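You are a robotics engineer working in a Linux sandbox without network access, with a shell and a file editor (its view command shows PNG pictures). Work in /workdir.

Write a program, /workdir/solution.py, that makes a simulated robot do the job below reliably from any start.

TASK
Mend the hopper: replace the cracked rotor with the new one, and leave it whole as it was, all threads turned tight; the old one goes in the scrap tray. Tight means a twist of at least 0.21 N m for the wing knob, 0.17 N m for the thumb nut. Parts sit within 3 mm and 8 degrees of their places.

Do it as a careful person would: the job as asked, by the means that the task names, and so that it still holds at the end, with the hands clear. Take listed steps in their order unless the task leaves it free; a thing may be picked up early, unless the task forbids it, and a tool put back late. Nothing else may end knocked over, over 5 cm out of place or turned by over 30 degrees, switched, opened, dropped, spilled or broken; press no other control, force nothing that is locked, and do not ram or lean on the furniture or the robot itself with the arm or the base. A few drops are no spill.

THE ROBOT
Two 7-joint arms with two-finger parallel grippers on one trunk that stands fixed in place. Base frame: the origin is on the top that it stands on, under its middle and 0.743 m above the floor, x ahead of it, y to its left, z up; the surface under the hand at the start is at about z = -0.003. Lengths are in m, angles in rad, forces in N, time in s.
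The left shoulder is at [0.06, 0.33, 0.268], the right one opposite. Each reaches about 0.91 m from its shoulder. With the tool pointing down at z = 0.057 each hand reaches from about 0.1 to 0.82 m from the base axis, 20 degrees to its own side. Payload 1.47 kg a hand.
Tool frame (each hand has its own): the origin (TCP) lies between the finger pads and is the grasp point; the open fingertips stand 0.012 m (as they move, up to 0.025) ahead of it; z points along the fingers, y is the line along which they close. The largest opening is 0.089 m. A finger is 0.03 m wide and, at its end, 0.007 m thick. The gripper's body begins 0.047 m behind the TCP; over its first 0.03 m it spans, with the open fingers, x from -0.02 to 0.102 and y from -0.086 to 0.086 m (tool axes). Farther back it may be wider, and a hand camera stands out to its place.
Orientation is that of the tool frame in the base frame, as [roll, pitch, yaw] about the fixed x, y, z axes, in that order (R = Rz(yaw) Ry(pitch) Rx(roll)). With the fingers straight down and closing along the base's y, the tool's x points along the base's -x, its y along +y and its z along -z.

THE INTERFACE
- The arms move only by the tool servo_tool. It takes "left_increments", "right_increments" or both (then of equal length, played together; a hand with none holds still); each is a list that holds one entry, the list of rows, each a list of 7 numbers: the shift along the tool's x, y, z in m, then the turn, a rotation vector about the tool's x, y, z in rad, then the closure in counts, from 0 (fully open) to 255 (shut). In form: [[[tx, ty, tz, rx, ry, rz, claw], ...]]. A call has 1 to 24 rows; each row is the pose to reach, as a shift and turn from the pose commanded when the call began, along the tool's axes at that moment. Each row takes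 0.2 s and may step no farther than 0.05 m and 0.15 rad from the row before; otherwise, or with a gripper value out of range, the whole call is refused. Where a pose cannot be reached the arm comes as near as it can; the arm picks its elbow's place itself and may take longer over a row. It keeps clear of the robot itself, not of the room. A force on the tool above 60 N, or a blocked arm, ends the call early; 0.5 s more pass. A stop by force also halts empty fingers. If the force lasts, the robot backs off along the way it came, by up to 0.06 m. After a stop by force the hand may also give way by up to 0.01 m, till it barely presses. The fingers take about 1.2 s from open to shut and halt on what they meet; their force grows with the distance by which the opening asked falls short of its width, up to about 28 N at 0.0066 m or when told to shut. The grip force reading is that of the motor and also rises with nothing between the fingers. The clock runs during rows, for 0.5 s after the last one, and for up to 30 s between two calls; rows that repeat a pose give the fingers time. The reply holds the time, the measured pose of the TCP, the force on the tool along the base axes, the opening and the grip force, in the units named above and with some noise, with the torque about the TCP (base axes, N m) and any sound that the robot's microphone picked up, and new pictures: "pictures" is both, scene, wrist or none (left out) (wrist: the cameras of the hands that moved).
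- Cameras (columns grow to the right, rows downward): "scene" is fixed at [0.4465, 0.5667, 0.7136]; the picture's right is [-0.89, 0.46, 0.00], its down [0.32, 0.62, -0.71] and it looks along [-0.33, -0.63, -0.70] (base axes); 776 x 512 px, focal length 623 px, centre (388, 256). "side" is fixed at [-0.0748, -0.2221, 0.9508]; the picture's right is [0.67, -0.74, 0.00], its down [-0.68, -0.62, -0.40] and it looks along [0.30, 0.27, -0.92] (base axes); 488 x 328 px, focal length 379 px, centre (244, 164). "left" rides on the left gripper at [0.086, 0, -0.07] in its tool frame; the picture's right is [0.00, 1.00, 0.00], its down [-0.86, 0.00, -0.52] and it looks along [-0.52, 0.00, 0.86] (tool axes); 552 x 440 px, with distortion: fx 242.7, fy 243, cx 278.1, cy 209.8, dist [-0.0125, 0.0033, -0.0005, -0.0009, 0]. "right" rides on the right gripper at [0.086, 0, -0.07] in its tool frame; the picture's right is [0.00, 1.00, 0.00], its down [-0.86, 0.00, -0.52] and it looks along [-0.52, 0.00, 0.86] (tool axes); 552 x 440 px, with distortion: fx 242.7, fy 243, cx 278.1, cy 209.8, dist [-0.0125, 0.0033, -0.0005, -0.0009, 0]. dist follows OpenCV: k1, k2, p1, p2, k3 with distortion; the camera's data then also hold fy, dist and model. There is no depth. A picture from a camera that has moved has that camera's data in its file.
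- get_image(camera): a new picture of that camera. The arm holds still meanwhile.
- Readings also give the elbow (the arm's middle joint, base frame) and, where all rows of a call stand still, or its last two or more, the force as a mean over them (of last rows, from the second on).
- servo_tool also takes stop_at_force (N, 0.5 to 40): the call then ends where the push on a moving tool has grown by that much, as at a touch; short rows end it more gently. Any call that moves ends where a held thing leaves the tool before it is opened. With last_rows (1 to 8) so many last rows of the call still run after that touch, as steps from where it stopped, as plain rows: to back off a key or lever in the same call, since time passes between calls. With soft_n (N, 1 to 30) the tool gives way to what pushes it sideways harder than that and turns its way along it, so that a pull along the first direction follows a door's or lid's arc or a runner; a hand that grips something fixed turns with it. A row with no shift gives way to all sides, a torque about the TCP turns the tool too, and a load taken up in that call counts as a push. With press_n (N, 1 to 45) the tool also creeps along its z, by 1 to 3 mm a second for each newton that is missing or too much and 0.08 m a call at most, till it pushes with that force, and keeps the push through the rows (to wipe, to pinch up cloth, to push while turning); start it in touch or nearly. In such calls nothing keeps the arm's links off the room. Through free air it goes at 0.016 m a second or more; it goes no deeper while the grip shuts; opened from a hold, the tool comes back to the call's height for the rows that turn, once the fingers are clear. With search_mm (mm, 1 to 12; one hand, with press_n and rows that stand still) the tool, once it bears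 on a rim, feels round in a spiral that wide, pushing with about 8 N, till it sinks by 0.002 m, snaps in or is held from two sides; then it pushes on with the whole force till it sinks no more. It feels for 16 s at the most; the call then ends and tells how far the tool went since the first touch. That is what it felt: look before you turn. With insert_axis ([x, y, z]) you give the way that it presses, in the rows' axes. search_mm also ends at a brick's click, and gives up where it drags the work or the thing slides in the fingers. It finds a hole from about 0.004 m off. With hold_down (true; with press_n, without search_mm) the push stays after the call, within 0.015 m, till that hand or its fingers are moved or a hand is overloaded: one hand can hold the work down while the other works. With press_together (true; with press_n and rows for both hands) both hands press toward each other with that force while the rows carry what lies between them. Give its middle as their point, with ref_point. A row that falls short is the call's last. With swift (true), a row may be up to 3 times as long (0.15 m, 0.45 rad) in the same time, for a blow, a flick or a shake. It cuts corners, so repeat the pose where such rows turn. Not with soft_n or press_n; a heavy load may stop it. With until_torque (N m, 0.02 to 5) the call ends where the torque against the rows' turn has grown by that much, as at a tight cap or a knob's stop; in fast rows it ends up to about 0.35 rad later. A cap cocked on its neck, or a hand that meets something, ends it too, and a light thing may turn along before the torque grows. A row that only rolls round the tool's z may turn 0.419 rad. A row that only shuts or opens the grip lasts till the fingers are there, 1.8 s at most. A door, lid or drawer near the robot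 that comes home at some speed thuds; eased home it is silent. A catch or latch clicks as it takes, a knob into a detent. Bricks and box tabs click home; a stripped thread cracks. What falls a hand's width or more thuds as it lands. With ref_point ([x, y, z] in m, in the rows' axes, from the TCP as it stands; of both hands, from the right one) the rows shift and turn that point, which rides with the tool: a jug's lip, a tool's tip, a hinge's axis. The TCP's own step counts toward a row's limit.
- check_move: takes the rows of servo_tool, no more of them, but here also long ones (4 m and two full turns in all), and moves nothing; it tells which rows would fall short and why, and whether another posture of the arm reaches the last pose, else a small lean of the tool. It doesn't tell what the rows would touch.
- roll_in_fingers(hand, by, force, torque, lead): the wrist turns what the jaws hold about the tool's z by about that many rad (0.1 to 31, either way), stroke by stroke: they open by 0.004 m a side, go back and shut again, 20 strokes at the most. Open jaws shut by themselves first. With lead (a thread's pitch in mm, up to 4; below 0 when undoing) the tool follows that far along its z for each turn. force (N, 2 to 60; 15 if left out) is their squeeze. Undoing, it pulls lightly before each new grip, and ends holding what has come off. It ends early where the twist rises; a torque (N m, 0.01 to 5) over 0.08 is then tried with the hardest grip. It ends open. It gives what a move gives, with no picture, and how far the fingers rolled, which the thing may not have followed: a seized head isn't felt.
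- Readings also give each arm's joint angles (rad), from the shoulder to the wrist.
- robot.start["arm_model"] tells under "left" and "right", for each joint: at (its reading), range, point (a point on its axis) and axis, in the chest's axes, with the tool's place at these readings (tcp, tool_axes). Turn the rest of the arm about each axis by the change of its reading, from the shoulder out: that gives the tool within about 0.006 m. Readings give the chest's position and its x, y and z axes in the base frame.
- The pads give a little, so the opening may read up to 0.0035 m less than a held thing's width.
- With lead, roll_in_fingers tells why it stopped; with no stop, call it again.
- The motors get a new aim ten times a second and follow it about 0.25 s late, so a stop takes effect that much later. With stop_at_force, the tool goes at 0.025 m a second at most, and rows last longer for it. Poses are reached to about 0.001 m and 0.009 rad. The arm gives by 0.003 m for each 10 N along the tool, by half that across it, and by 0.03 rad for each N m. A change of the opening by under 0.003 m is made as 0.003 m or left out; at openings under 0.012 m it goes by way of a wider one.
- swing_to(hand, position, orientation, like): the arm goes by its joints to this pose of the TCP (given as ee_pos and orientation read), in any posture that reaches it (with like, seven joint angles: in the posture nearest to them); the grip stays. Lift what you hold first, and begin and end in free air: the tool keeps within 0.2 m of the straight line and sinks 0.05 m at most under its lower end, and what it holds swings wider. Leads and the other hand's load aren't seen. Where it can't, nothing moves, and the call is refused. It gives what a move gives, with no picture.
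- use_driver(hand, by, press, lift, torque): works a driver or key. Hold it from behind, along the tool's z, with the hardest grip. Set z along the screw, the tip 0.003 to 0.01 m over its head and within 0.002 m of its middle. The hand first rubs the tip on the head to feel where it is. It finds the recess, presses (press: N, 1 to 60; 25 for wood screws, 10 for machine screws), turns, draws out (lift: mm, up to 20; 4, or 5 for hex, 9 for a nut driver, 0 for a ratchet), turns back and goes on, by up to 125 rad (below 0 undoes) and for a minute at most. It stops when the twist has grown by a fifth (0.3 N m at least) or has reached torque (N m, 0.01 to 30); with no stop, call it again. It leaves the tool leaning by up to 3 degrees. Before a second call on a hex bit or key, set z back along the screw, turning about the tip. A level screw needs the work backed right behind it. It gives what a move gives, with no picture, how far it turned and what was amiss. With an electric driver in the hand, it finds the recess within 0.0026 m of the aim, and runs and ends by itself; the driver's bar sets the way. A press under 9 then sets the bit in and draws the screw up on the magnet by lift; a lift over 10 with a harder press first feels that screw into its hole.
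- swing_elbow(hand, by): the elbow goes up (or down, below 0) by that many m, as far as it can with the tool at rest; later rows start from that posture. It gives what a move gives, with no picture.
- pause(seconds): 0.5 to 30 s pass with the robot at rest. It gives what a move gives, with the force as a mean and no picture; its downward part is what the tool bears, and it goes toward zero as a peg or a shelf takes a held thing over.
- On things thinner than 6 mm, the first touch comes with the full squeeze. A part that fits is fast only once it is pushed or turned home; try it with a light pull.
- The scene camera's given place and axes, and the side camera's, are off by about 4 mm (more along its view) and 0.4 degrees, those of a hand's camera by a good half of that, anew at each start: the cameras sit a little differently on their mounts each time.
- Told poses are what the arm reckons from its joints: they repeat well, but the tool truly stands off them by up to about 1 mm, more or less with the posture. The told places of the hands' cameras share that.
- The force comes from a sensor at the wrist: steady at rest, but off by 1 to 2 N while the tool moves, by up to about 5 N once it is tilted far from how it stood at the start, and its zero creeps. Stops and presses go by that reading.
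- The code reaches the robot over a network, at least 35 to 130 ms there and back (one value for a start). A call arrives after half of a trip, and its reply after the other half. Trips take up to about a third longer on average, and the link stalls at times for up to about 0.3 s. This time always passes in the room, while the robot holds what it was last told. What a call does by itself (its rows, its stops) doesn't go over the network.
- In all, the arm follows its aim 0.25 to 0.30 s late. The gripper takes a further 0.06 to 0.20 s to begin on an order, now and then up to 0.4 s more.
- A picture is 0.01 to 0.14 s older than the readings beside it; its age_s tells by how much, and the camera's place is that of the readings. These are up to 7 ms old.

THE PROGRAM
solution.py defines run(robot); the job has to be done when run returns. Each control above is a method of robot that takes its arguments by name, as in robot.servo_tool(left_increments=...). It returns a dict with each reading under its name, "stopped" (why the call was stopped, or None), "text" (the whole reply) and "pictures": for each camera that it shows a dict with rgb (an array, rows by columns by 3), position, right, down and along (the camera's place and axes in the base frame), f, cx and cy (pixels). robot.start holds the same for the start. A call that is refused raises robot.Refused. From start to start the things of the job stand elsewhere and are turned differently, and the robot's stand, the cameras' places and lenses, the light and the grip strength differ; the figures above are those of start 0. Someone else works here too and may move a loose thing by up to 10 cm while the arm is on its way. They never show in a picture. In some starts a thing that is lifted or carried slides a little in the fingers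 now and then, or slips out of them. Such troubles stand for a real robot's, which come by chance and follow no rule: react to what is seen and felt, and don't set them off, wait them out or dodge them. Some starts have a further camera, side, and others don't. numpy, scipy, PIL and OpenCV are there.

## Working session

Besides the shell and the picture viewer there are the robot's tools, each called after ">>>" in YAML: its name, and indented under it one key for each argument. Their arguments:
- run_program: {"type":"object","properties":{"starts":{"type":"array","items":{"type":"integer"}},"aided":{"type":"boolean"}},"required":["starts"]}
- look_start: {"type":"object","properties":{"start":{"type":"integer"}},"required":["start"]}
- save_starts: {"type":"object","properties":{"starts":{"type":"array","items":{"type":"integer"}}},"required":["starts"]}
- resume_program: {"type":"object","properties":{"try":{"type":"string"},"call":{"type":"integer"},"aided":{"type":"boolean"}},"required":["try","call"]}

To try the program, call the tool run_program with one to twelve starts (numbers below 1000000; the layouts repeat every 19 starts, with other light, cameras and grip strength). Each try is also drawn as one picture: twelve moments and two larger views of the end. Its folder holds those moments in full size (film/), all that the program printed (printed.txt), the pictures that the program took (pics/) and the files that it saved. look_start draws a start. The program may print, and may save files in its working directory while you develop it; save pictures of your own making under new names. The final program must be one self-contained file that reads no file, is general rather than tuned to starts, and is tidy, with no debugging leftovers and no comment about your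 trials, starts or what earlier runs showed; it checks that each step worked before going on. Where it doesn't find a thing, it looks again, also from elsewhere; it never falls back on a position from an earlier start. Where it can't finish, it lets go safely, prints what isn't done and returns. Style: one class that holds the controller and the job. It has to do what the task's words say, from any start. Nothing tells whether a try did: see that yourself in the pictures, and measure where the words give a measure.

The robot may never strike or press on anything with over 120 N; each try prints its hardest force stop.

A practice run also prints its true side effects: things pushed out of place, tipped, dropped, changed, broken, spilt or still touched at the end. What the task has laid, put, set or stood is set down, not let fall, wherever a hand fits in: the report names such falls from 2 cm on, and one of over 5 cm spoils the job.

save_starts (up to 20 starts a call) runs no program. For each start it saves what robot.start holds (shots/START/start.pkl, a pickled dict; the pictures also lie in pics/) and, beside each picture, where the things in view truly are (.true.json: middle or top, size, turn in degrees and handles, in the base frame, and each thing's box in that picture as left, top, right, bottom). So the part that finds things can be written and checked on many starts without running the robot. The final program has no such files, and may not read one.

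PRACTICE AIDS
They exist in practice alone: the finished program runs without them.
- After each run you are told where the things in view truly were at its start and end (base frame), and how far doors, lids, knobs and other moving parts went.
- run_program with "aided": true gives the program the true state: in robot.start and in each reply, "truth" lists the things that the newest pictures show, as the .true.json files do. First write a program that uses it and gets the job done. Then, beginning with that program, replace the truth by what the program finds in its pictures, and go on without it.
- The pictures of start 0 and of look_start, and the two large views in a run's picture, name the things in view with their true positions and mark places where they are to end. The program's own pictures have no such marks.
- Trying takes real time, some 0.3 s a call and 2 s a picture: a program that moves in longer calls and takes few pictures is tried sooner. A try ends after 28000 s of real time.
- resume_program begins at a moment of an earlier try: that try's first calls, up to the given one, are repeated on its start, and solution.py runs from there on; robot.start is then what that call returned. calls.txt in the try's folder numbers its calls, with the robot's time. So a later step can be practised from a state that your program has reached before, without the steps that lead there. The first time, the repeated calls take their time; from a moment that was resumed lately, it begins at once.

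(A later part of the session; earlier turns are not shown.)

```bash
cd /workdir; sed -n 620,1180p dev/core.py
```

```text
            if thread.engaged > 2 * thread.turns:
                thread.engaged = thread.turns / 2
                raise RuntimeError(f"the {part.name} does not draw tight")
            snug = self.strokes(work)
        thread.engaged = thread.turns
        part.pose = self.seat(part)
        self.tighten(work)

    def tighten(self, work):
        """Turn a snug part on till the twist has been well over its mark several times.

        Where the pads keep slipping, grip after grip, a smaller margin will do.
        """
        thread = work.thread

        def proven(twists):
            surplus = np.array(thread.twists + twists) - thread.tight
            return surplus[-1] > 0.17 or (surplus > 0.035).sum() >= thread.proofs

        thread.twists += self.wrench(work, thread.step, proven)
        barely = sum(twist > thread.tight + 0.01 for twist in thread.twists) > 2
        if not (proven([]) or barely and len(thread.twists) > 36):
            raise RuntimeError(f"the {work.part.name} may not be tight yet")

    def turned(self, work):
        """How far the hand has turned, the way that the work goes, from where it gripped."""
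        angle, least = work.way * turn_of(inv(work.origin) @ self.tool())[2], work.span[0] - 1
        return least + (angle - least) % (2 * np.pi)

    @staticmethod
    def roll_rows(way, start, end, step=0.415):
        count = max(1, int(np.ceil(abs(end - start) / step)))
        return [spin(way * angle) for angle in np.linspace(start, end, count + 1)[1:]]

    def too_high(self, work):
        """How far the hand stands over the height at which it should grip the part."""
        grasp = self.seat(work.part) @ self.grip_frame(work.part, work.part.grips[0])
        return self.tool()[2, 3] - grasp[2, 3]

    def regrip(self, work, gap, strokes=0):
        """Open, turn back and grip again at the part's height, after so many quick strokes."""
        advance = frame((0, 0, np.clip(self.too_high(work) - GIVE * self.push(), -0.002, 0.002)))
        back, ahead = np.array(work.span) - min(self.turned(work), work.span[1] + 0.05)
        opening, rows, at = work.thread.opening * self.scale, [], 0
        for stroke in range(strokes + 1):
            if stroke:
                rows += [(pose, gap) for pose in self.roll_rows(work.way, back, ahead)]
                at = ahead
            poses = [spin(work.way * at)] + self.roll_rows(work.way, at, back)
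            rows += [(pose, opening) for pose in poses] + [(poses[-1], gap)]
        self.play([frame()] + [advance @ pose for pose, _ in rows],
                  gaps=[opening] + [gap for _, gap in rows])

    def strokes(self, work):
        """Turn the part by a few strokes, or by one near its seat; tell whether it binds."""
        thread = work.thread
        count = 1 if work.way > 0 and thread.engaged > thread.turns - 1.5 else thread.strokes
        self.regrip(work, work.part.width * self.scale - 0.0045, count - 1)
        self.require_grip(work.part)
        thread.engaged += work.way * count * np.ptp(work.span) / (2 * np.pi)
        work.part.pose = self.seat(work.part)
        return self.stroke(work)

    def stroke(self, work):
        """Turn to the end of the span. Doing up, follow the part down, and stop where it binds."""
        angle = max(work.span[1] - self.turned(work), 0)
        if work.way < 0:
            return self.play(self.roll_rows(-1, 0, angle))
        poses = self.roll_rows(1, 0, angle, 0.06 + np.ptp(work.span) / 20)
        return self.play([backed(pose, -0.001) for pose in poses], gaps=0, until_torque=0.1)

    def wrench(self, work, step, enough):
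        """Turn in small steps with the hardest grip; give the twists felt, at rest, on the way.

        The hand bears down, short of scraping with its fingertips, or the hopper would turn along.
        """
        if work.end - self.turned(work) < 0.7:
            self.regrip(work, 0)
        self.play([frame(), frame((0, 0, GIVE * (HOLD_DOWN - self.push())))], gaps=0)
        twists = []
        for _ in range(int(np.clip((work.end + 0.03 - self.turned(work)) / step, 1, 60))):
            headroom = max(self.too_high(work) + 0.0012, 0)
            advance = min(0.7 * GIVE * (HOLD_DOWN - self.push()), headroom)
            self.play([frame((0, 0, advance), (0, 0, work.way * step))])
            twists.append(work.way * (self.read("torque")[2] - work.zero))
            self.require_grip(work.part)
            if enough(twists):
                break
        return twists

    # ---- Moving ----

    def read(self, name):
        return self.reply[f"{self.hand}_{name}"]

    def tool(self):
        turn = Rotation.from_euler("xyz", self.read("orientation")).as_rotvec()
        return frame(self.read("ee_pos"), turn)

    def note(self, reply):
        """Take in new readings and keep track of what the hand holds."""
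        self.reply = reply
        part = self.held
        if part:
            part.pose = self.tool() @ inv(self.grip)
            if self.read("finger_gap") < 0.4 * part.width * self.scale:
                part.pose = raised(part.pose, min(0, self.table + 0.055 - part.pose[2, 3]))
                self.lose(part, f"the {part.name} slipped out of the fingers")

    def play(self, poses, gaps=None, **options):
        """Run through poses given in the tool's frame; tell whether the call ended early."""
        arm = self.arms[self.hand]
        gaps = np.atleast_1d(arm.gap if gaps is None else gaps)
        arm.gap = gaps[-1]
        options[f"{self.hand}_increments"] = [rows_for(poses, gaps)]
        self.note(self.robot.servo_tool(**options))
        return bool(self.reply["stopped"])

    def set_gap(self, gap):
        self.play([frame()], gaps=gap)

    def move(self, goal, step=0.04, **options):
        """Go straight to a pose; tell whether the tool was stopped on the way."""
        for _ in range(4):
            way = inv(self.tool()) @ goal
            shift, turn = way[:3, 3], turn_of(way)
            count = 1 + int(max(norm(shift) / step, norm(turn) / 0.14))
            shares = np.arange(1, min(count, 24) + 1) / count
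            if self.play([frame(share * shift, share * turn) for share in shares], **options):
                return True
            if count <= 24:
                break
        if norm((self.tool() - goal)[:3, 3]) > max(0.008, step):
            self.out_of_reach.append((self.hand, goal))
            raise RuntimeError("the arm fell short")
        return False

    def settle(self, goal):
        for _ in range(4):
            way = inv(self.tool()) @ goal
            if norm(way[:2, 3]) < 0.0005 and abs(way[2, 3]) < 0.0012 and norm(turn_of(way)) < 0.012:
                break
            self.move(self.tool() @ frame(0.7 * way[:3, 3], 0.7 * turn_of(way)), step=0.003)

    def travel(self, goal):
        """Go over to a pose; if the robot finds no way there, go upright and wide of its mast."""
        try:
            if not self.glide(goal):
                self.swing(goal)
        except self.robot.Refused:
            self.out_of_reach.append((self.hand, goal))
            start, end = (at_least(pose, self.table + 0.25) for pose in (self.tool(), goal))
            first, last = (downward((max(0.23, pose[0, 3]), *pose[1:3, 3]), heading_of(pose))
                           for pose in (start, end))
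            self.move(start)
            self.move(first, step=0.02)
            self.swing(last)
            self.move(end, step=0.02)
            self.move(goal, step=0.02)
            self.out_of_reach.pop()

    def glide(self, goal):
        """Go straight over to a near pose, as low as is clear; tell whether there is such a way."""
        start = self.tool()
        ends = [self.posture(self.hand, pose) for pose in (start, goal)]
        if any(angles is None for angles in ends) or angle_between(start, goal) > 2.8:
            return False
        lagging, tucked = abs(ends[0][2] - self.read("joint angles")[2]), ends[0][2] + ends[1][2]
        if lagging > 0.7 or apart(start, goal) > (0.04 if tucked else 0.3):
            return False  # the elbow keeps to its planned place only in a swing
        wanted = np.minimum(*(self.gaps(self.hand, angles) for angles in ends)).clip(max=0.022)
        for height in max(start[2, 3], goal[2, 3]) + np.arange(0, 0.2, 0.015):
            first, last = (at_least(pose, height) for pose in (start, goal))
            way = inv(first) @ last
            path = [self.posture(self.hand, first @ frame(share * way[:3, 3], share * turn_of(way)))
                    for share in np.linspace(0, 1, 16)]
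            if any(angles is None for angles in path) or abs(np.diff(path, axis=0)).max() > 0.4:
                return False
            if all((self.gaps(self.hand, angles) > wanted - 0.002).all() for angles in path):
                if not self.in_reach([first, last, goal]):
                    return False
                for pose in (first, last, goal):
                    if norm(pose - self.tool()) > 0.01 and self.move(pose, step=0.02):
                        raise RuntimeError("the arm was stopped on its way")
                return True
        return False

    def swing(self, goal):
        """Swing over to a pose, no higher than it takes to pass clear of everything."""
        start, first, best = self.tool(), self.read("joint angles"), None
        for height in self.table + np.arange(0.15, 0.5, 0.025):
            risen, end = at_least(start, height), at_least(goal, height)
            angles, last = self.posture(self.hand, risen), self.posture(self.hand, end)
            if angles is not None:
                start, first = risen, angles
            if last is None:
                continue
            path = np.linspace(first, last, 20)
            clearance = min(0.025, *(self.gaps(self.hand, angles).min() for angles in path))
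            if best is None or clearance > best.clearance + 0.001:
                best = Record(clearance=clearance, start=start, end=end, like=last)
            if clearance >= 0.025:
                break
        if best is None:
            raise RuntimeError("the place is out of reach")
        if best.start[2, 3] > self.tool()[2, 3] + 0.003:
            self.move(best.start, step=0.03)
        self.note(self.robot.swing_to(
            hand=self.hand, position=best.end[:3, 3].tolist(), like=best.like.tolist(),
            orientation=Rotation.from_matrix(goal[:3, :3]).as_euler("xyz").tolist()))
        if self.reply["stopped"]:
            raise RuntimeError("the arm was stopped on its way")
        if best.end[2, 3] > goal[2, 3] + 0.003:
            self.move(goal, step=0.02)

    def park(self):
        self.travel(downward((PARK[0], self.arms[self.hand].points[0, 1], PARK[1]), np.pi))

    def use(self, hand):
        if hand != self.hand:
            self.park()
            self.hand = hand
        if not self.arms[hand].calibrated:
            self.calibrate(self.look_round(self.round_hopper()))

    def in_reach(self, poses):
        """Ask the robot whether the tool gets through these poses."""
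        rows = rows_for([inv(self.tool()) @ pose for pose in poses], self.read("finger_gap"))
        reply = self.robot.check_move(**{f"{self.hand}_increments": [rows]})
        return "fall short" not in reply["text"]

    def require_reach(self, goal, sweep=(0, 0)):
        if not self.in_reach([goal @ spin(angle) for angle in np.linspace(*sweep, 6)]):
            self.out_of_reach.append((self.hand, goal))
            raise RuntimeError("the arm does not get there this way")

    # ---- Planning ----

    def read_arm(self, hand):
        model = self.reply["arm_model"][hand]
        chest, tool = frame(self.reply["chest position"]), frame(model["tcp"])
        chest[:3, :3] = np.transpose(self.reply["chest axes"])
        tool[:3, :3] = np.transpose(model["tool_axes"])
        return Record(at=np.array(model["at"]), limits=np.array(model["range"]), tool=chest @ tool,
                      points=apply(chest, np.array(model["point"])),
                      axes=np.array(model["axis"]) @ chest[:3, :3].T, tuck=0.22 * (hand == "right"),
                      gap=FULL_GAP, weights=[], mount=frame(), white=None, calibrated=False)

    def links(self, hand, angles):
        """The tool's pose and the joints' places and axes at these joint angles."""
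        arm, motion, points, axes = self.arms[hand], frame(), [], []
        for point, axis, angle in zip(arm.points, arm.axes, angles - arm.at):
            points.append(apply(motion, point))
            axes.append(motion[:3, :3] @ axis)
            motion = motion @ frame(point, angle * axis) @ frame(-point)
        return motion @ arm.tool, np.array(points), np.array(axes)

    def posture(self, hand, goal):
        """Joint angles that reach a pose, or None. The elbow is up, and tucked in by the wall."""
        arm, free = self.arms[hand], [0, 1, 3, 4, 5, 6]
        x, y = goal[:2, 3] - arm.points[0, :2]
        bearing, tuck = np.arctan2(y, x), np.interp(np.hypot(x, y), (0.3, 0.45), (arm.tuck, 0))
        angles = np.array([bearing - tuck, 0, tuck, 2.2, 0, 1, bearing - heading_of(goal) + np.pi])
        angles[::2] *= np.sign(arm.axes[0, 2])
        for _ in range(30):
            tool, points, axes = self.links(hand, angles)
            error = np.r_[goal[:3, 3] - tool[:3, 3], 0.3 * turn_of(goal @ inv(tool))]
            if norm(error) < 1e-4:
                angles[6] = (angles[6] + np.pi) % (2 * np.pi) - np.pi
                slack = np.minimum(angles - arm.limits[:, 0], arm.limits[:, 1] - angles)
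                return angles if slack.min() > 0.03 else None
            jacobian = np.r_[np.cross(axes, tool[:3, 3] - points).T, 0.3 * axes.T][:, free]
            change = jacobian.T @ np.linalg.solve(jacobian @ jacobian.T + 1e-4 * np.eye(6), error)
            angles[free] += change * min(1, 0.5 / abs(change).max())
        return None

    def solids(self, things):
        """The things' solids in the base frame; those of a tilted thing are drawn round it."""
        rows = [np.empty((0, 9))]
        for thing in things:
            if thing.pose is not None:
                solids = self.scale * thing.solids
                cos, sin = abs(thing.pose[2, 2]), norm(thing.pose[2, :2])
                middles = apply(thing.pose, np.c_[solids[:, :2], solids[:, 3:5].mean(axis=1)])
                half, wide = (solids[:, 4] - solids[:, 3]) / 2, solids[:, 2] + solids[:, 7]
                up, out = half * cos + wide * sin, half * sin
                rows.append(np.c_[middles[:, :2], solids[:, 2] + out, middles[:, 2] - up,
                                  middles[:, 2] + up, solids[:, 5] - out, solids[:, 6:8],
                                  np.full(len(solids), heading_of(thing.pose))])
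        return np.vstack(rows)

    def stand(self):
        """The robot's mast, and then the arms' pedestals, as solids."""
        mast = [solid(0.065, -1, 0.075), solid(0.04, -1, 0.12, at=(0.055, 0)), solid(0.03, -1, 2)]
< truncated lines 295-296 >
...es()
                                for radius, top in ((0.06, 0.34), (0.085, 0.012))])

    @staticmethod
    def on_map(grid, points):
        cells = (points[:, :2] - MAP_CORNER).T / MAP_STEP
        return ndimage.map_coordinates(grid, cells, order=1, mode="nearest")

    def gaps(self, hand, angles, opening=None, skip=()):
        """The distances from each piece of the arm, and of its load, to each obstacle.

        With an opening given, the hand is at work and its fingertips may skim what lies under them.
        """
        tool, points, axes = self.links(hand, angles)
        forearm = np.r_[np.linspace(points[3], points[5], 4), points[6:]]
        forearm[0] -= 0.095 * axes[3]  # the elbow bulges to one side
        balls = hand_balls(opening or self.read("finger_gap"))
        balls = np.r_[np.c_[apply(tool, balls[:, :3]), balls[:, 3]], np.c_[forearm, [0.045] * 5]]
        tips, fingers, forearm = slice(12), slice(18), slice(len(balls) - 5, len(balls))
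        if self.held and not opening:
            load = apply(tool @ inv(self.grip), self.scale * self.held.outline[::2, [0, 1, 4]])
            balls = np.r_[balls, np.c_[load, np.full(len(load), 0.005)]]
        x, y = self.arms[hand].points[0, :2] * (1, -1)
        other_arm = [solid(0.13, PARK[1] - 0.03, 2, at=(PARK[0], y)),
                     solid(0.07, 0.3, 2, at=(x, y)), solid(0.05, 0.22, 2, at=(x + 0.04, y + 0.075))]
        room = [solid(9, -1, self.table), solid(0, -1, 2, at=(0, WALL - 1), core=(9, 1))]
        solids = np.r_[self.stand(), other_arm, room, self.solids(self.all_but(self.held, *skip))]
        out, over = beside(balls[:, None], solids), balls[:, 2:3] - solids[:, 4]
        under = solids[:, 3] - balls[:, 2:3]
        gaps = np.max([out - solids[:, 2], solids[:, 5] - out, over, under], axis=0)
        gaps[forearm, 3:7] = 1  # the robot itself keeps its arms off the pedestals
        if opening:
            gaps[tips][over[tips] > 0.0032] = 1
        if self.room is not None:
            heights = balls[:, 2] - self.table
            low = np.maximum(self.on_map(self.room, balls), heights - 0.015)
            slope = 0 if any(thing.astray for thing in self.things) else SLOPE  # walls don't lean
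            tall = self.on_map(self.tall_room, balls[:, :2] - np.outer(heights, (slope, 0)))
            low[balls[:, 3] < 0.019] = 1
            tall[fingers] += 0.025 * bool(opening)
            gaps = np.c_[gaps, low, np.maximum(tall, heights - TALLEST)]
        return gaps - balls[:, 3:]

    def span(self, hand, part, way, tool):
        """From and to which angle, counted the way that a part is turned, its strokes go."""
        thread = part.thread
        if thread.window:
            askew = heading_of(self.base.pose) - heading_of(tool)
            askew = way * ((askew + np.pi / 2) % np.pi - np.pi / 2)
            return np.clip(thread.span, -thread.window - askew, thread.window - askew)
        x, y = tool[:2, 3] - self.arms[hand].points[0, :2]
        wound = way * ((np.arctan2(y, x) - heading_of(tool)) % (2 * np.pi) - np.pi)
        return thread.span - np.clip(wound + thread.span[1] + thread.spare - EASY_ROLL, 0, 2.1)

    def sweep(self, hand, part, way, tool):
        """Between which angles the tool turns to do up (way 1) or undo (way -1) a part."""
        if not (way and part.thread):
            return 0, 0
        return way * (self.span(hand, part, way, tool) + (0, part.thread.spare if way > 0 else 0))

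    def rate(self, hand, tool, part=None, way=0, opening=0.045):
        """How well a pose suits for work, mostly by its clearance; with a way, on the hopper."""
        arm, angles = self.arms[hand], self.posture(hand, tool)
        if angles is None or self.barred(hand, tool):
            return -1
        sweep = self.sweep(hand, part, way, tool)
        rolls = np.linspace(*sweep, 1 + int(np.ceil(np.ptp(sweep) / 0.42)))
        rolls = angles[6] + rolls * np.sign(arm.axes[6] @ arm.tool[:3, 2])
        if abs(rolls).max() > arm.limits[6, 1] - 0.02:
            return -1
        skip = [part, *self.hopper()] if way else [part]
        clear = min(self.gaps(hand, np.r_[angles[:6], roll], opening, skip).min() for roll in rolls)
        score = min(AMPLE, clear, 5 * clear - 0.012)
        blinded = self.bowl.seated and apart(tool @ frame(EYE), self.base.pose) < 0.05
        stretch = max(0, norm(tool[:2, 3] - arm.points[0, :2]) - 0.62)
        turning = abs(angles[6] - self.reply[f"{hand}_joint angles"][6])
        cramp = max(0, np.ptp(part.thread.span) - np.ptp(sweep)) if any(sweep) else 0
        wound = max(0, abs(rolls).max() - EASY_ROLL)
        return (score - 0.018 * (hand != "left") - 0.008 * blinded - 0.3 * stretch
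                - 0.0005 * turning - 0.03 * cramp - 0.008 * wound)

    def grip_frame(self, part, grip, turn=0, lean=0):
        """The tool in the part's frame; it leans about the middle of where the pads touch."""
        offset, heading = grip
        tips = part.tip_height - (0 if part.seated else 1.5)
        pads = (0, offset * self.scale, tips * self.scale + 0.006 + 0.008 * abs(lean))
        return backed(spin(turn) @ downward(pads, heading) @ leaning(lean), TIP - 0.006)

    def choose_grasp(self, part, way=-1, prospects=None):
        """The best hand and grip. Prospects tell how well each of them suits the part's seat."""
        way = way if part.seated else 0
        turns = min(part.loose_turns, part.seat_turns, key=len) if way else part.loose_turns
        leans = [0, 0.25, -0.25, 0.45, -0.45, 0.65, -0.65]
        if way or prospects:
            leans = leans[:3 if part is self.new else 1]
        best = None
        for lean in leans:
            if best and best.score > 0.02 - 0.02 * abs(lean):
                break
            for hand, (number, grip), turn in product(HANDS, enumerate(part.grips), turns):
                grip = self.grip_frame(part, grip, turn, lean)
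                score = self.rate(hand, part.pose @ grip, part, way) - 0.02 * abs(lean)
                if prospects:
                    score = min(score, prospects[hand, number]) + 0.01 * score
                if best is None or score > best.score + 0.0002:
                    best = Record(score=score, hand=hand, grip=grip,
                                  opening=part.width * self.scale + 0.018,
                                  sweep=self.sweep(hand, part, way, part.pose @ grip))
        return best

    def choose_pinch(self, part):
        """The best way to take a small part, however it lies, with a corner of the pads."""
        lines = ring(1, min(2 * part.symmetry, 24), [])[:, :2] @ part.pose[:3, :2].T
        lines = [*lines[abs(lines[:, 2]) < abs(lines[:, 2]).min() + 0.1]]
        lines += [side * part.pose[:3, 2] for side in (1, -1) if abs(part.pose[2, 2]) < 0.2]
        cloud, plans = self.cloud(part, part.pose), []
        foot = (*self.middle(part)[:2], max(cloud[:, 2].min(), self.table) + 0.001)
        for hand, line, lean in product(HANDS, lines, (0, -0.15, -0.35, 0.3, 0.6, 0.9, LEANS[1])):
            side = np.copysign(1, lean)
            tool = (downward(foot, np.arctan2(-line[0], line[1]))
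                    @ frame((0.0064 * lean - 0.005 * side, 0, 0), (0, lean, 0))
                    @ frame((side * PAD, 0, -TIP)))
            across = apply(inv(tool), cloud)[:, 1]
            tool = tool @ frame((0, (across.min() + across.max()) / 2, 0))
            plan = Record(score=1, hand=hand, grip=inv(part.pose) @ tool,
                          opening=np.ptp(across) + 0.011, sweep=(0, 0))
            for distance in (0, 0.015, 0.035, 0.07):
                if plan.score > -0.05:
                    score = self.rate(hand, backed(tool, distance), part, opening=plan.opening)
                    plan.score = min(plan.score, score, 0.004 + 0.1 * score)
            plan.score += 0.1 * plan.opening - 0.005 * self.rest(part, plan.grip)[0]
            plans.append(plan)
        return max(plans, key=lambda plan: plan.score)

    def rest(self, part, grip):
        """How far a part held like this falls short of standing on the table, and its pose then."""
        balls, options = hand_balls(0.03), []
        tools = [leaning(np.pi + lean) for lean in np.linspace(*LEANS, 38)]
        upright = [frame()] if -grip[2, 2] > np.cos(LEANS[1] + 0.01) else []
        for pose in upright + [tool @ inv(grip) for tool in tools]:
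            tool, foot = pose @ grip, self.cloud(part, pose)[:, 2].min()
            drop = max(0, foot - (apply(tool, balls[:, :3])[:, 2] - balls[:, 3]).min())
            flaw = tilt_of(pose) + 60 * drop + 0.1 * (1 + tool[2, 2])
            options.append((flaw, frame((*-pose[:2, 3], drop - foot)) @ pose))
        return min(options, key=lambda option: option[0])

    def barred(self, hand, tool):
        return any(hand == other and apart(pose, tool) < 0.03
                   and angle_between(pose, tool) < 0.18 for other, pose in self.out_of_reach)

    def best_turn(self, pose, turns, grip, *work):
        """Of the ways to turn a gripped part about the plumb line, the best one for the arm."""
        poses = [swivelled(pose, turn) for turn in turns]
        scores = [self.rate(self.hand, pose @ grip, *work) for pose in poses]
        return max(scores), poses[np.argmax(np.array(scores) > max(scores) - 0.0002)]

    def room_at(self, points):
        """The level distances from points to whatever stands on the table."""
        solids = np.r_[self.stand(), self.solids(self.all_but(self.held))]
        known = (beside(points[:, None], solids) - solids[:, 2]).min(axis=1)
        return np.minimum(known, self.on_map(self.room, points))

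    def free_spot(self, part, grip, hands):
        """A pose for a gripped part on bare table, near by and in easy reach of these hands."""
        spots = np.mgrid[0.2:0.56:0.02, -0.34:0.62:0.02].reshape(2, -1).T
        wanted, leeway = (0.09, 0.1) if part.astray and part.lumps else (0.04, 0.2)
        lack = np.maximum(wanted + self.radius(part) - self.room_at(spots), 0)
        cost = norm(spots - part.pose[:2, 3], axis=1) + 10 * lack
        for hand in hands:
            reach = norm(spots - self.arms[hand].points[0, :2], axis=1)
            cost += 10 * np.maximum(abs(reach - 0.46) - leeway, 0)
        ways = np.linspace(part.pose[:2, 3], spots, 20)
        for vessel in (self.bowl, self.tray):  # what slips out over them is hard to get back
            cost += 0.4 * (norm(ways - vessel.pose[:2, 3], axis=2).min(axis=0) < 0.085)
        for _, failed in self.out_of_reach:
            cost += 0.4 * (norm(spots - failed[:2, 3], axis=1) < 0.08)
        options, (_, rest) = [], self.rest(part, grip)
        while len(options) < 300 and not any(score > 0.025 for score, _, _ in options):
            spot = spots[cost.argmin()]
            for turn in angles_round(12):
                pose = frame((*spot, self.table), (0, 0, turn)) @ rest
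                room = self.room_at(apply(pose, self.scale * part.outline[:, [0, 1, 4]])).min()
                score = min(self.rate(self.hand, pose @ grip), 2 * room - 0.02)
                options.append((score, cost.min(), pose))
            cost[norm(spots - spot, axis=1) < 0.045] = np.inf
        return max(options, key=lambda option: option[0] - 0.03 * option[1])[2]

    # ---- Looking over the table ----

    def survey(self):
        """Find everything, each time afresh and from slightly other places."""
        self.room, self.table, self.arms["left"].mount = None, 0.0, frame()
        self.bare[:] = False
        for thing in self.things:
            thing.pose, thing.seated, thing.astray = None, False, False
        for hand in HANDS:
            self.hand = hand
            self.move(at_least(self.tool(), 0.42))
        self.park()
        self.hand, offset = "left", spiral(self.surveys, 0.025)
        self.surveys += 1
        self.set_gap(FULL_GAP)
        views = self.look_round(offset @ downward(place, np.pi) for place in SURVEY)
        self.discover_hopper(views)
        self.discover_tray(views)
        self.discover_rotor(views)
        self.map_table(views)
        views += self.look_round(self.round_hopper())
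        self.feel_table()
        self.calibrate(views, scale_doubt=0.02)
        self.discover_tray(views)
        self.discover_rotor(views)
        self.map_table(views)
        self.recover(self.new)

    def look_round(self, poses):
        pictures = []
        for pose in poses:
            self.travel(pose)
            pictures.append(self.picture())
        arm = self.arms[self.hand]
        if arm.white is None:
            upper = [view.rgb[:len(view.rgb) // 2:4, ::4].reshape(-1, 3) for view in pictures]
            arm.white = 2 * np.median(np.vstack(upper), axis=0).astype(np.float32)
        return [self.develop(view) for view in pictures]

    def round_hopper(self):
        x, y = self.base.pose[:2, 3]
        heading = np.arctan2(*(self.arms[self.hand].points[0, :2] - (x, y))[::-1])
        for turn in (-1.6, 0, 1.6):
            poses = [downward((x, y, z), heading + turn + more)
                     for z in (0.2, 0.25, 0.3) for more in (0, 0.4, -0.4)]
            yield max(poses, key=lambda pose: round(self.rate(self.hand, pose), 2))

    def calibrate(self, views, scale_doubt=0.0):
        arm, before = self.arms[self.hand], [thing.pose for thing in self.things]
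        doubt = ON_TABLE + CAMERA_DOUBT + [scale_doubt]
        if self.fit(self.hopper(), views, doubt, 12) < GOOD_MATCH:
            arm.mount = frame()
            self.restore(self.things, before)
            raise RuntimeError("the hopper does not match its pictures")
        arm.calibrated = True

    def assemble(self, pose, parts):
        self.base.pose, self.base.seated = pose, True
        for part in parts:
            part.pose, part.seated = self.seat(part), True

    def discover_hopper(self, views):
        """Find the bowl's rim, which tells the place and size, then how the hopper is turned."""
        rim = make_thing("rim", [self.bowl.outline[:60]], [], 360)
        found = []
        for scale in np.arange(0.0009, 0.00122, 0.00004):
            self.scale, rim.pose = scale, frame((0.3, 0.05, self.table + scale * self.bowl.seat[2]))
            found.append((*self.candidates([rim], views, 0.4, 0.003)[0], scale))
        _, motion, self.scale = max(found, key=lambda candidate: candidate[0])
        self.assemble(frame((0.3, 0.05, self.table)) @ motion, (self.bowl, *self.nuts))
        self.shift(self.hopper(), self.candidates(self.hopper(), views, 0.006, 0.003)[0][1])
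        doubt = [0.004, 0.004, 0.006, 0, 0, 0.1] + CAMERA_DOUBT + [0.04]
        if self.fit(self.hopper(), views, doubt, 8) < GOOD_MATCH:
            raise RuntimeError("the hopper is not to be seen")
        self.assemble(self.base.pose, (self.knob, self.old))
        self.table = self.base.pose[2, 3]

    def discover_tray(self, views):
        """The tray is the largest patch that is yellow in most views."""
```

```bash
cd /workdir; sed -n 1180,1730p dev/core.py
```

```text
        """The tray is the largest patch that is yellow in most views."""
        step, height = 0.0015, 0.022
        cells = np.moveaxis(np.mgrid[0:0.6:step, -0.5:0.6:step], 0, -1)
        patch = True
        for level in (0.008, height):
            layers = [self.flatten(view, cells, self.table + level) for view in views]
            yellow = sum(seen & (colours[..., YELLOW] > 0.2) for colours, seen in layers)
            patch &= yellow > 0.6 * sum(seen for _, seen in layers)
        labels, _ = ndimage.label(ndimage.binary_opening(patch, iterations=2))
        areas = np.bincount(labels.ravel(), minlength=2)[1:] * step ** 2
        if areas.max() < 0.01:
            raise RuntimeError("the scrap tray is not to be seen")
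        largest = cells[labels == 1 + areas.argmax()]
        middle, sides, angle = cv2.minAreaRect(largest.astype(np.float32))
        self.things = self.all_but(self.tray)
        self.tray = make_tray(*np.array([*sides, 2 * height]) / 2 / self.scale)
        self.tray.pose = frame((*middle, self.table)) @ spin(np.radians(angle))
        self.things.append(self.tray)

    def discover_rotor(self, views):
        if self.new.pose is None:
            self.new.pose = frame((0.25, 0.1, self.table))
        self.new.astray = self.search([self.new], views, 0.5) < GOOD_MATCH

    def map_table(self, views):
        """Bare table is smooth and grey over wide stretches, and adjoins the known things."""
        cells = MAP_CORNER + MAP_STEP * np.moveaxis(np.indices(MAP_CELLS), 0, -1)
        solids = np.r_[self.stand(), self.solids(self.things)]
        to_known = (beside(cells[:, :, None], solids) - solids[:, 2]).min(axis=2)
        disc = cv2.getStructuringElement(cv2.MORPH_ELLIPSE, (21, 21))
        for view in views:
            grey, *tints = cv2.split(cv2.GaussianBlur(view.colours, (0, 0), 1.2))
            plain = cv2.morphologyEx(grey, cv2.MORPH_GRADIENT, np.ones((3, 3))) < 0.02
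            plain &= np.abs(tints).max(axis=0) < 0.12 * grey ** 2
            stretches = ndimage.label(cv2.erode(cv2.medianBlur(plain * view.mask, 3), disc))[0]
            stretches = cv2.dilate(stretches.astype(np.uint16), disc)
            pixels = self.project(view, np.dstack([cells, np.full(MAP_CELLS, self.table)]))
            labels = self.sample(stretches, pixels, nearest=True)
            self.bare |= (labels > 0) & np.isin(labels, labels[to_known < 0.005])
        unknown = ~self.bare & (to_known > 0.025)
        clutter = ndimage.binary_opening(unknown, iterations=2, border_value=1)
        tall = ndimage.binary_opening(clutter & (cells[..., 0] > 0.15), np.ones((13, 13)))
        distance = ndimage.distance_transform_edt
        self.room, self.tall_room = (MAP_STEP * (distance(~taken) - distance(taken))
                                     for taken in (clutter, tall))

    def feel_table(self):
        """Touch bare table with the shut fingers, and set everything at that height."""
        self.set_gap(0.012)
        grip = downward((0, 0, TIP), 0)
        goal = self.free_spot(self.knob, grip, {self.hand}) @ grip
        self.travel(raised(goal, 0.04))
        if abs(self.touch_down(goal, 0.016)) > 0.015:
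            raise RuntimeError("the table is not where it seems to be")
        rise = self.tool()[2, 3] - TIP - self.table
        self.table += rise
        for thing in self.things:
            thing.pose = raised(thing.pose, rise)

    # ---- Seeing ----

    def picture(self):
        self.note(self.robot.pause(seconds=0.5))
        self.arms[self.hand].weights.append(self.read("ft_force")[2])
        shot = self.robot.get_image(camera=self.hand)["pictures"][self.hand]
        camera = frame(shot["position"])
        camera[:3, :3] = np.transpose([shot["right"], shot["down"], shot["along"]])
        return Record(rgb=shot["rgb"], camera=camera, focal=(shot["f"], shot.get("fy", shot["f"])),
                      centre=(shot["cx"], shot["cy"]), lens=shot.get("dist", np.zeros(5)),
                      arm=self.arms[self.hand], tool=self.tool(), gap=self.read("finger_gap"))

    def develop(self, view):
        """Add to a picture its colour channels, and a mask of what the hand leaves in sight."""
        red, green, blue = cv2.split(cv2.GaussianBlur(view.rgb / view.arm.white, (0, 0), 0.6))
        view.colours = np.dstack([np.sqrt((red + green + blue) / 3 + 0.02), blue - red,
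                                  (red + green) / 2 - blue, red - (green + blue) / 2])
        mask, inner = np.ones(view.rgb.shape[:2], np.uint8), view.gap / 2 + 0.002
        tip = TIP - 0.0135 * (view.gap / FULL_GAP) ** 3.5
        blocks = [((-0.016, 0.016), (inner, inner + 0.006), (-0.02, tip)),
                  ((-0.016, 0.016), (inner, inner + 0.013), (-0.03, tip - 0.028)),
                  ((-0.018, 0.018), (inner, inner + 0.022), (-0.055, tip - 0.048)),
                  ((-0.02, 0.02), (0, 0.086), (-0.07, -0.044))]
        for side, block in product((1, -1), blocks):
            corners = np.array([*product(*block)]) * (1, side, 1)
            pixels = self.project(view, apply(view.tool, corners))
            cv2.fillConvexPoly(mask, cv2.convexHull(pixels.round().astype(np.int32)), 0)
        view.mask = cv2.erode(mask, np.ones((5, 5)), borderValue=0)
        return view

    def snap(self):
        return self.develop(self.picture())

    @staticmethod
    def project(view, points, nudge=np.eye(4)):
        local = apply(inv(view.camera @ view.arm.mount @ nudge), points)
        x, y = (local[..., axis] / np.maximum(local[..., 2], 0.01) for axis in (0, 1))
        k1, k2, p1, p2, k3 = view.lens
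        square = np.minimum(x * x + y * y, 4)
        radial = 1 + square * (k1 + square * (k2 + square * k3))
        bent = [x * radial + 2 * p1 * x * y + p2 * (square + 2 * x * x),
                y * radial + 2 * p2 * x * y + p1 * (square + 2 * y * y)]
        return np.stack(bent, axis=-1) * view.focal + view.centre

    @staticmethod
    def sample(image, pixels, nearest=False):
        mode = cv2.INTER_NEAREST if nearest else cv2.INTER_LINEAR
        return cv2.remap(image, pixels.astype(np.float32), None, mode)

    def flatten(self, view, cells, height):
        """A picture's colours on a level grid, and which of its cells are in sight."""
        pixels = self.project(view, np.dstack([cells, np.full(cells.shape[:2], height)]))
        return self.sample(view.colours, pixels), self.sample(view.mask, pixels, nearest=True) > 0

    def all_but(self, *some):
        return [thing for thing in self.things if not any(thing is other for other in some)]

    def hopper(self):
        return [thing for thing in self.things if thing.seated]

    def radius(self, thing):
        return self.scale * norm(thing.outline[:, :2], axis=1).max()

    def middle(self, part):
        return apply(part.pose, self.scale * np.array([0, 0, part.middle]))

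    def cloud(self, part, pose):
        """Points all round a part."""
        profile = [(radius, height) for radius, *ends in part.solids[:, 2:5] for height in ends]
        clouds = [points for points, _ in part.lumps] or [lathed(*profile)]
        return apply(pose, self.scale * np.vstack(clouds))

    def shift(self, things, motion, growth=0.0):
        """Move things together, turning them about the foot of the first."""
        origin = things[0].pose[:3, 3].copy()
        for thing in things:
            spread = frame(growth * (thing.pose[:3, 3] - origin) - origin)
            thing.pose = frame(origin) @ motion @ spread @ thing.pose
        self.scale *= 1 + growth

    def outline(self, things):
        """Feet, tops and normals of the things' outlines in the base frame, colours and signs."""
        feet, tops = (np.vstack([apply(t.pose, self.scale * t.outline[:, [0, 1, column]])
                                 for t in things]) for column in (4, 5))
        normals = np.vstack([t.outline[:, 2:4] @ t.pose[:3, :2].T for t in things])
        colours, signs = np.vstack([t.outline[:, 6:] for t in things]).astype(int).T
        return feet, tops, normals, colours, signs

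    def rims(self, thing, view):
        """Rows along an upright thing's outline: point, tangent, normal, top, colour, sign."""
        feet, tops, normals, colours, signs = self.outline([thing])
        toward = (normals * (view.camera[:3, 3] - tops)).sum(axis=1, keepdims=True)
        facing = toward * thing.pose[2, 2] > 0
        return np.c_[np.where(facing, feet, tops), np.cross(thing.pose[:3, 2], normals), normals,
                     np.maximum(feet, tops)[:, 2], colours, signs]

    def silhouette(self, thing, view):
        """The same rows along the silhouette of a thing's lumps, however it lies."""
        sight = apply(inv(thing.pose), view.camera[:3, 3])
        rows, hulls = [], []
        for cloud, face in thing.lumps:
            if face and face * sight[2] < 0.4 * norm(sight):
                continue
            cloud = apply(thing.pose, self.scale * cloud)
            pixels = self.project(view, cloud).astype(np.float32)
            order = cv2.convexHull(pixels, returnPoints=False).ravel()
            loop = np.r_[order, order[0]]
            run = np.r_[0, np.cumsum(norm(np.diff(pixels[loop], axis=0), axis=1))]
            shares = angles_round(12 if face else 32) / (2 * np.pi)
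            points, ahead = (np.transpose([np.interp((shares + more) * run[-1], run, values)
                                           for values in cloud[loop].T]) for more in (0.01, 0.011))
            normals = (points - cloud.mean(axis=0)) * (-100 if face else 100)
            rows.append(np.c_[points, 1e4 * (ahead - points), normals, points[:, 2],
                              np.tile((thing.colour, 1, face), (len(points), 1))])
            hulls += [] if face else [pixels[order]]
        rows = np.vstack(rows)
        free = [max(cv2.pointPolygonTest(hull, pixel, True) for hull in hulls) < 0.1
                for pixel in self.project(view, rows[:, :3]).tolist()]
        return rows[free | (rows[:, -1] != 0), :-1]

    def hidden(self, points, tops, eye, but=()):
        """Which points lie behind a solid that is taller than their own edge."""
        solids = self.solids(t for t in self.all_but(*but) if t.pose is not None and not t.astray)
        slopes = (eye - points)[:, :2] / np.maximum(eye[2] - points[:, 2:], 1e-3)
        levels = np.linspace(solids[:, 3], solids[:, 4], 4)[:, None]
        rises = np.maximum(np.minimum(levels, eye[2]) - points[:, 2:], 0.002)
        out = beside(points[:, None, :2] + rises[..., None] * slopes[:, None], solids)
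        return ((solids[:, 4] > tops[:, None] + 0.0025) & (out.min(axis=0) < solids[:, 2] + 0.001)
                & (out.max(axis=0) > solids[:, 5])).any(axis=1)

    def match(self, things, view, reach):
        """For each point of the outlines, the edge in the picture within reach (pixels) of it."""
        rows = np.vstack([(self.silhouette if t.lumps else self.rims)(t, view) for t in things])
        points, tangents, normals = np.split(rows[:, :9], 3, axis=1)
        colours, signs = rows[:, 10:].astype(int).T
        pixels = self.project(view, points)
        along = self.project(view, points + 1e-4 * tangents) - pixels
        along /= norm(along, axis=1, keepdims=True) + 1e-12
        across = along[:, ::-1] * (1, -1)
        outward = self.project(view, points + 1e-4 * normals) - pixels
        across *= np.sign((across * outward).sum(axis=1, keepdims=True))
        seen = self.sample(view.mask, pixels[None], nearest=True)[0] > 0
        seen &= ~self.hidden(points, rows[:, 9], view.camera[:3, 3], [t for t in things if t.lumps])

        offsets, each = np.arange(-reach - 1.5, reach + 1.51, 0.5), np.arange(len(points))
        lines = pixels[:, None] + offsets[:, None] * across[:, None]
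        profiles = sum(self.sample(view.colours, lines + side * along[:, None])
                       for side in (-1, 0, 1)) / 3
        steps, offsets = profiles[:, :-4] - profiles[:, 4:], offsets[3:-3]
        steps = np.where(signs[:, None], steps[each, :, colours] * signs[:, None],
                         np.hypot(steps[..., GREY], 0.4 * steps[..., YELLOW]))
        before, here, after = steps[:, :-2], steps[:, 1:-1], steps[:, 2:]
        peaks = np.where((here >= before) & (here > after) & (here > 0.02), here, 0)
        best = each, np.argmax(np.sqrt(peaks) / (1 + (offsets / reach) ** 2), axis=1)
        bend = np.minimum(before[best] - 2 * here[best] + after[best], -1e-6)
        miss = offsets[best[1]] + 0.25 * np.clip((before[best] - after[best]) / bend, -1, 1)
        return Record(view=view, points=points, across=across, seen=seen, miss=miss,
                      edges=pixels + miss[:, None] * across,
                      weights=seen * peaks[best] / (peaks[best] + 0.04))

    def fit(self, things, views, doubt, reach=6):
        """Move things together till their outlines lie on edges; give the share that does.

        The doubt may go on, after the pose, with the camera's mount and the scale.
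        """
        doubt = np.r_[doubt, np.zeros(13 - len(doubt))]
        units = np.diag(doubt)[doubt > 0]
        total = np.zeros(len(units))
        for reach in np.geomspace(reach, 2, 5):
            matches = [self.match(things, view, reach) for view in views]
            origin = things[0].pose[:3, 3]
            misses = self.misses(matches, origin, np.zeros(13))
            slopes = np.transpose([(self.misses(matches, origin, 1e-3 * unit) - misses) / 1e-3
                                   for unit in units])
            strengths = np.concatenate([match.weights for match in matches])
            step = np.zeros(len(units))
            for width in np.geomspace(reach / 2, max(0.4, reach / 8), 10):
                weighted = slopes.T * strengths / (1 + ((misses + slopes @ step) / width) ** 2)
                stiffness = weighted @ slopes + np.eye(len(units))
                step = -np.linalg.solve(stiffness, weighted @ misses + total)
            total += step
            change = step @ units
            self.shift(things, frame(change[:3], change[3:6]), change[12])
            views[0].arm.mount = views[0].arm.mount @ frame(change[6:9], change[9:12])
        matches = [self.match(things, view, 2) for view in views]
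        slack = 2 if things[0] is self.tray else 0.9
        hits = sum(((match.weights > 0) & (abs(match.miss) < slack)).sum() for match in matches)
        return hits / max(sum(match.seen.sum() for match in matches), 25)

    def misses(self, matches, origin, change):
        motion, nudge = frame(origin + change[:3], change[3:6]), frame(change[6:9], change[9:12])
        misses = []
        for match in matches:
            points = apply(motion, (1 + change[12]) * (match.points - origin))
            offsets = self.project(match.view, points, nudge) - match.edges
            misses.append((offsets * match.across).sum(axis=1))
        return np.concatenate(misses)

    def candidates(self, things, views, span, step=0.002):
        """The level motions, up to span, that lay the outlines best along edges, with scores."""
< truncated lines 260-270 >
...))
            slope = (down + 1j * right) * ndimage.binary_erosion(seen, iterations=2)
            field += slope ** 2 / (abs(slope) ** 2 + 0.015 ** 2)
        count = int(np.ceil(2 * np.pi / things[0].symmetry * rim / 2))
        turns = (np.arange(count) - count // 2) * 2 * np.pi / things[0].symmetry / count
        scores = np.zeros((count, 2 * half + 1, 2 * half + 1), np.float32)
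        for score, rotor in zip(scores, np.exp(1j * turns)):
            for layer, spoke, normal in zip(layer_of.ravel(), spokes * rotor, normals * rotor):
                row, column = rim + round(spoke.real), rim + round(spoke.imag)
                window = fields[layer, row:row + len(score), column:column + len(score)]
                score += (window * np.complex64(np.conj(normal) ** 2)).real
        best = scores.max(axis=0)
        peaks = np.argwhere(best == ndimage.maximum_filter(best, 9))
        peaks = sorted(map(tuple, peaks), key=lambda peak: -best[peak])[:5]
        return [(best[peak], frame((*step * (np.array(peak) - half), 0))
                 @ spin(turns[scores[:, peak[0], peak[1]].argmax()])) for peak in peaks]

    def search(self, things, views, span):
        """Put things where they match best within span, if they match well; give how well."""
        before = [thing.pose for thing in things]
        best = self.fit(things, views, ON_TABLE) * self.plausible(things[0])
        poses = [thing.pose for thing in things]
        if best < 0.7:
            self.restore(things, before)
            for _, motion in self.candidates(things, views, span):
                self.restore(things, before)
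                self.shift(things, motion)
                quality = self.fit(things, views, ON_TABLE)
                if quality > best and self.plausible(things[0]):
                    best, poses = quality, [thing.pose for thing in things]
        self.restore(things, poses if best >= GOOD_MATCH else before)
        return best

    @staticmethod
    def restore(things, poses):
        for thing, pose in zip(things, poses):
            thing.pose = pose

    def plausible(self, thing):
        """A thing is neither sunk in the table nor where its twin is known to be."""
        twins = [other for other in self.all_but(thing) if other.pose is not None
                 and np.array_equal(other.outline, thing.outline)]
        return (self.cloud(thing, thing.pose)[:, 2].min() > self.table - 0.004
                and all(apart(twin.pose, thing.pose) > 1.8 * self.radius(thing) for twin in twins))

    def locate(self, thing, *views):
        """Bring the place of a thing, or of the hopper that it sits on, up to date."""
        if not thing.seated:
            return self.search([thing], views, 0.12) >= GOOD_MATCH
        plain = [part for part in self.hopper() if part is not self.knob]
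        knob = inv(self.base.pose) @ self.knob.pose
        if self.search(plain, views, 0.12) < GOOD_MATCH:
            return False
        for part in (self.base, self.bowl):
            if self.bowl.seated:
                self.fit([part], views, 0.1 * np.array(ON_TABLE), 3)
        if self.knob.seated:
            self.knob.pose = self.base.pose @ knob
        if thing is self.knob:
            self.shows(thing, *views)
        return True

    def shows(self, part, *views):
        """Tell whether a seated part is to be seen in its place, and measure the knob's turn."""
        place = part.pose
        turns = sorted(np.arange(-5, 7) * np.pi / 12, key=abs) if part is self.knob else [0]
        quality = self.best_of(part, views, [place @ spin(turn) for turn in turns], ON_TABLE)
        there = quality >= FAIR_MATCH and apart(part.pose, place) < 0.0025
        part.pose = place @ spin(there * (part is self.knob) * heading_of(inv(place) @ part.pose))
        return there

    def best_of(self, thing, views, guesses, doubt, reach=6):
        """Fit a thing from several first guesses; leave it at the best, and give how good it is."""
        results = []
        for guess in guesses:
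            thing.pose = guess
            quality = self.fit([thing], views, doubt, reach)
            results.append((quality * self.plausible(thing), thing.pose))
        quality, thing.pose = max(results, key=lambda result: result[0])
        return quality

    def see_held(self, view):
        """Measure how the held part sits in the fingers; it may have slid or tipped in them.

        One view doesn't tell how far off a small part is, so one that has slid counts as astray.
        """
        part = self.held
        turns = (0, 0.18, -0.18, 0.36, -0.36) if part.symmetry < 100 else (0,)
        guesses = [part.pose @ spin(turn) for turn in turns]
        quality, pose = self.best_of(part, [view], guesses, ON_TABLE), part.pose
        slid = quality < 0.35 or apart(pose, guesses[0]) > 0.003
        part.astray |= bool(slid and part.lumps)
        if slid or not part.lumps:
            pads = backed(view.tool, 0.006 - TIP)
            tilts = (0, 0.2, -0.2, 0.4, -0.4) if quality < FAIR_MATCH else (0,)
            slides = [pads @ frame((x, 0, z), (0, tilt, 0)) @ inv(pads) for tilt in tilts
                      for x in (0, 0.005, -0.005, 0.01, -0.01) for z in (0, 0.007)]
            guesses = [pose] + [slide @ guess for slide in slides for guess in guesses]
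            freely = self.best_of(part, [view], guesses, IN_HAND, 10)
            change = inv(pose) @ part.pose
            off_level = abs(change[2, 3]) > 0.002 or tilt_of(change) > 0.055
            if freely > quality + (0 if off_level and not part.lumps else 0.2):
                quality, pose = freely, part.pose
        if quality >= FAIR_MATCH:
            self.grip = inv(pose) @ view.tool
        part.pose = view.tool @ inv(self.grip)

    # ---- Finding what is lost ----

    def glances(self, hand, poses):
        """Views from those of the poses that the hand gets to."""
        for pose in poses:
            load = self.held
            try:
                self.use(hand)
                if not load:
                    self.set_gap(FULL_GAP)
                self.travel(pose)
            except (RuntimeError, self.robot.Refused):
                if load:
                    raise
            else:
                yield self.snap()

    def lookouts(self, thing, hand):
        """Wide views, first round where a thing last was, as far out as the hand has room."""
        for (x, y, z), heading in product([(*thing.pose[:2, 3], 0.28), *SURVEY], (np.pi, 1, -1)):
            places = np.linspace((x, y, z), (*MIDDLE, z), 5)
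            poses = [downward(place, heading + turn) for place in places for turn in (0, 0.4, -0.4)]
            clear = (pose for pose in poses if self.rate(hand, pose, opening=FULL_GAP) > 0.005)
            yield from self.glances(hand, islice(clear, 1))

    def find(self, thing):
        if not any(self.locate(thing, view) for view in self.lookouts(thing, self.hand)):
            if thing is self.base or thing is self.tray:
                raise RuntimeError(f"the {thing.name} is not to be seen")
            self.lose(thing, f"the {thing.name} is not to be seen")

    def track_down(self, part, needed=True):
        """Find out where and how a part lies if it is astray; tell whether that is known."""
        tried = []
        for place in self.leads(part) if part.astray else ():
            if len(tried) < 8 and all(norm(place - other) > 0.04 for other in tried):
                tried.append(place)
                if self.examine(part, place):
                    return True
        if part.astray and needed:
            raise RuntimeError(f"the {part.name} is not to be seen")
        return not part.astray

    def leads(self, part):
        """Where a stray part last was, then wherever it seems to show in wide views."""
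        last, views = part.pose, []
        yield self.middle(part)
        for hand in HANDS:
            for view in self.lookouts(part, hand):
                views.append(view)
                self.map_table([view])
                if part.lumps:
                    yield from self.sightings(part, views)
                    continue
                part.pose = frame((*view.tool[:2, 3], self.table))
                if self.search([part], [view], 0.25) >= GOOD_MATCH:
                    yield self.middle(part)
                part.pose = last
        yield from self.sightings(part, views, least=1)

    def examine(self, part, place):
        """Try to make out how a part lies, at or near a place; if it is far off, go closer."""
        found = False
        for _ in range(3):
            views, last = self.look_at(place, part), part.pose
            if views and norm(place[:2] - self.base.pose[:2, 3]) < 0.14:
                self.locate(self.base, *views)
            guesses = self.guesses(part, place, views) if views else []
            if not guesses or self.best_of(part, views, guesses, FALLEN, 10) < GOOD_MATCH:
                part.pose = last
                break
            found = True
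            if norm(self.middle(part) - place) < 0.04:
                break
            place = self.middle(part)
        if found:
            self.take_stock(part)
        return found

    def look_at(self, place, part):
        """Up to three close views of a place from different sides, by the hand that gets there."""
        around = apply(frame(place), self.scale * lathed((12, 0))[::3])
        for hand in HANDS:
            options = []
            for heading, lean, away in product(angles_round(12), (-0.2, 0.3), (0.07, 0.12, 0.18)):
                pose = backed(downward(place, heading) @ leaning(lean), away + self.radius(part))
                eye = apply(pose, np.array(EYE))
                blind = self.hidden(around, around[:, 2], eye).mean()
                if self.rate(hand, pose, opening=FULL_GAP) > 0.01 * (hand == "left"):
                    options.append((away + 0.3 * blind + 0.05 * lean, heading, pose))
            chosen = []
            for _, heading, pose in sorted(options, key=lambda option: option[0]):
                if all(np.cos(heading - other) < 0.6 for other, _ in chosen):
                    chosen.append((heading, pose))
            if len(chosen) > 1:
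                return [*islice(self.glances(hand, [pose for _, pose in chosen]), 3)]
        return []

    def sightings(self, part, views, least=2):
        """Places over the table where lines of sight to a part's colour meet, the best first."""
        rays = np.array([ray for view in views for ray in self.patches(part, view)]).reshape(-1, 6)
        eyes, ways, levels, places = rays[:, :3], rays[:, 3:], np.arange(0, 0.1, 0.002), []
        solids = self.solids(self.all_but(part))
        for eye, way in zip(eyes, ways):
            points = eye + np.outer((self.table + levels - eye[2]) / way[2], way)
            misses = norm(np.cross(points[:, None] - eyes, ways), axis=2) / self.radius(part)
            support = np.exp(-4 * misses ** 2).sum(axis=1) - abs(levels - 0.01)
            place, level = points[support.argmax()], levels[support.argmax()]
            borne = level < 0.025 or (beside(place, solids) - solids[:, 2]).min() < 0.01
            if support.max() > least - 0.6 and level > 0.003 and borne and place[0] > -0.03:
                places.append((support.max(), place))
        return [place for _, place in sorted(places, key=lambda place: -place[0])]

    def patches(self, part, view):
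        """Lines of sight to the patches of a part's colour and size that are no known thing."""
        tints = view.colours[..., 1:] / view.colours[..., :1] ** 2 * (1, 1.25, 1)
        tinted = view.mask * (tints.argmax(axis=2) + 1 == part.colour) * (tints.max(axis=2) > 0.3)
        for other in self.all_but(part):
            if other.colour == part.colour:
                feet, tops, normals, _, _ = self.outline([other])
                pixels = self.project(view, np.r_[feet, tops] + 0.008 * np.r_[normals, normals])
                cv2.fillConvexPoly(tinted, cv2.convexHull(pixels.round().astype(np.int32)), 0)
        _, _, boxes, middles = cv2.connectedComponentsWithStats(cv2.medianBlur(tinted, 3))
        camera = view.camera @ view.arm.mount
        for area, middle in zip(boxes[1:, cv2.CC_STAT_AREA], middles[1:]):
            way = camera[:3, :3] @ (*(middle - view.centre) / view.focal, 1)
            depth = (camera[2, 3] - self.table) / max(-way[2], 1e-6)
            if 0.6 < np.sqrt(area) * depth / view.focal[0] / self.radius(part) < 4 and depth < 0.7:
                yield np.r_[camera[:3, 3], way / norm(way)]

    def guesses(self, part, place, views):
        """Poses in which a part may have come to rest near a place."""
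        if part.lumps:
            tilts = [leaning(np.pi / 2)] + [frame(turn=(n * np.pi / 4, 0, 0)) for n in (0, 1, 2, 4)]
            return [backed(frame(middle, (0, 0, turn)) @ tilt, part.middle * self.scale)
                    for middle in self.sightings(part, views)[:2]
                    for tilt, turn in product(tilts, angles_round(12))]
        tilts = [frame(turn=tilt * spin(turn)[:3, 0])
                 for tilt, turn in product((0.25, 0.55), angles_round(8))]
        found = []
        for level, tilt in product((0.002, 0.012, 0.025, 0.04, 0.055, 0.07), [frame(), *tilts]):
            part.pose = frame((*place[:2], self.table + level)) @ tilt
            if self.cloud(part, part.pose)[:, 2].min() > self.table - 0.01:
                start = part.pose
                for score, motion in self.candidates([part], views, 0.1, 0.003)[:2]:
                    part.pose = start
                    self.shift([part], motion)
                    found.append((score * self.plausible(part), part.pose))
        return [pose for _, pose in sorted(found, key=lambda guess: -guess[0])[:10]]

    def take_stock(self, part):
        """A part that is upright on its seat, or in the open, is no longer astray."""
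        if tilt_of(part.pose) > 0.008 / self.radius(part) ** 0.75:
            return
        thread, proud, offset = part.thread, self.proud(part), inv(self.seat(part)) @ part.pose
        length = thread.length * self.scale if thread else 0
        square = np.cos(part.symmetry * heading_of(offset)) > np.cos(part.symmetry * 0.1)
        floor = self.table + 0.004 * (apart(part.pose, self.tray.pose) < 0.05)
        if norm(offset[:2, 3]) < 0.003 and -0.003 < proud < length + 0.0025 and (thread or square):
            if thread:
                thread.engaged = thread.turns * np.clip(1 - proud / length, 0, 1)
            part.pose, part.seated, part.astray = self.seat(part), True, False
        elif abs(part.pose[2, 3] - floor) < 0.003:
            part.pose = frame((*part.pose[:2, 3], floor), (0, 0, heading_of(part.pose)))
            part.astray = bool(part.lumps) and self.choose_grasp(part).score < 0


def run(robot):
    HopperMender(robot).mend()
```

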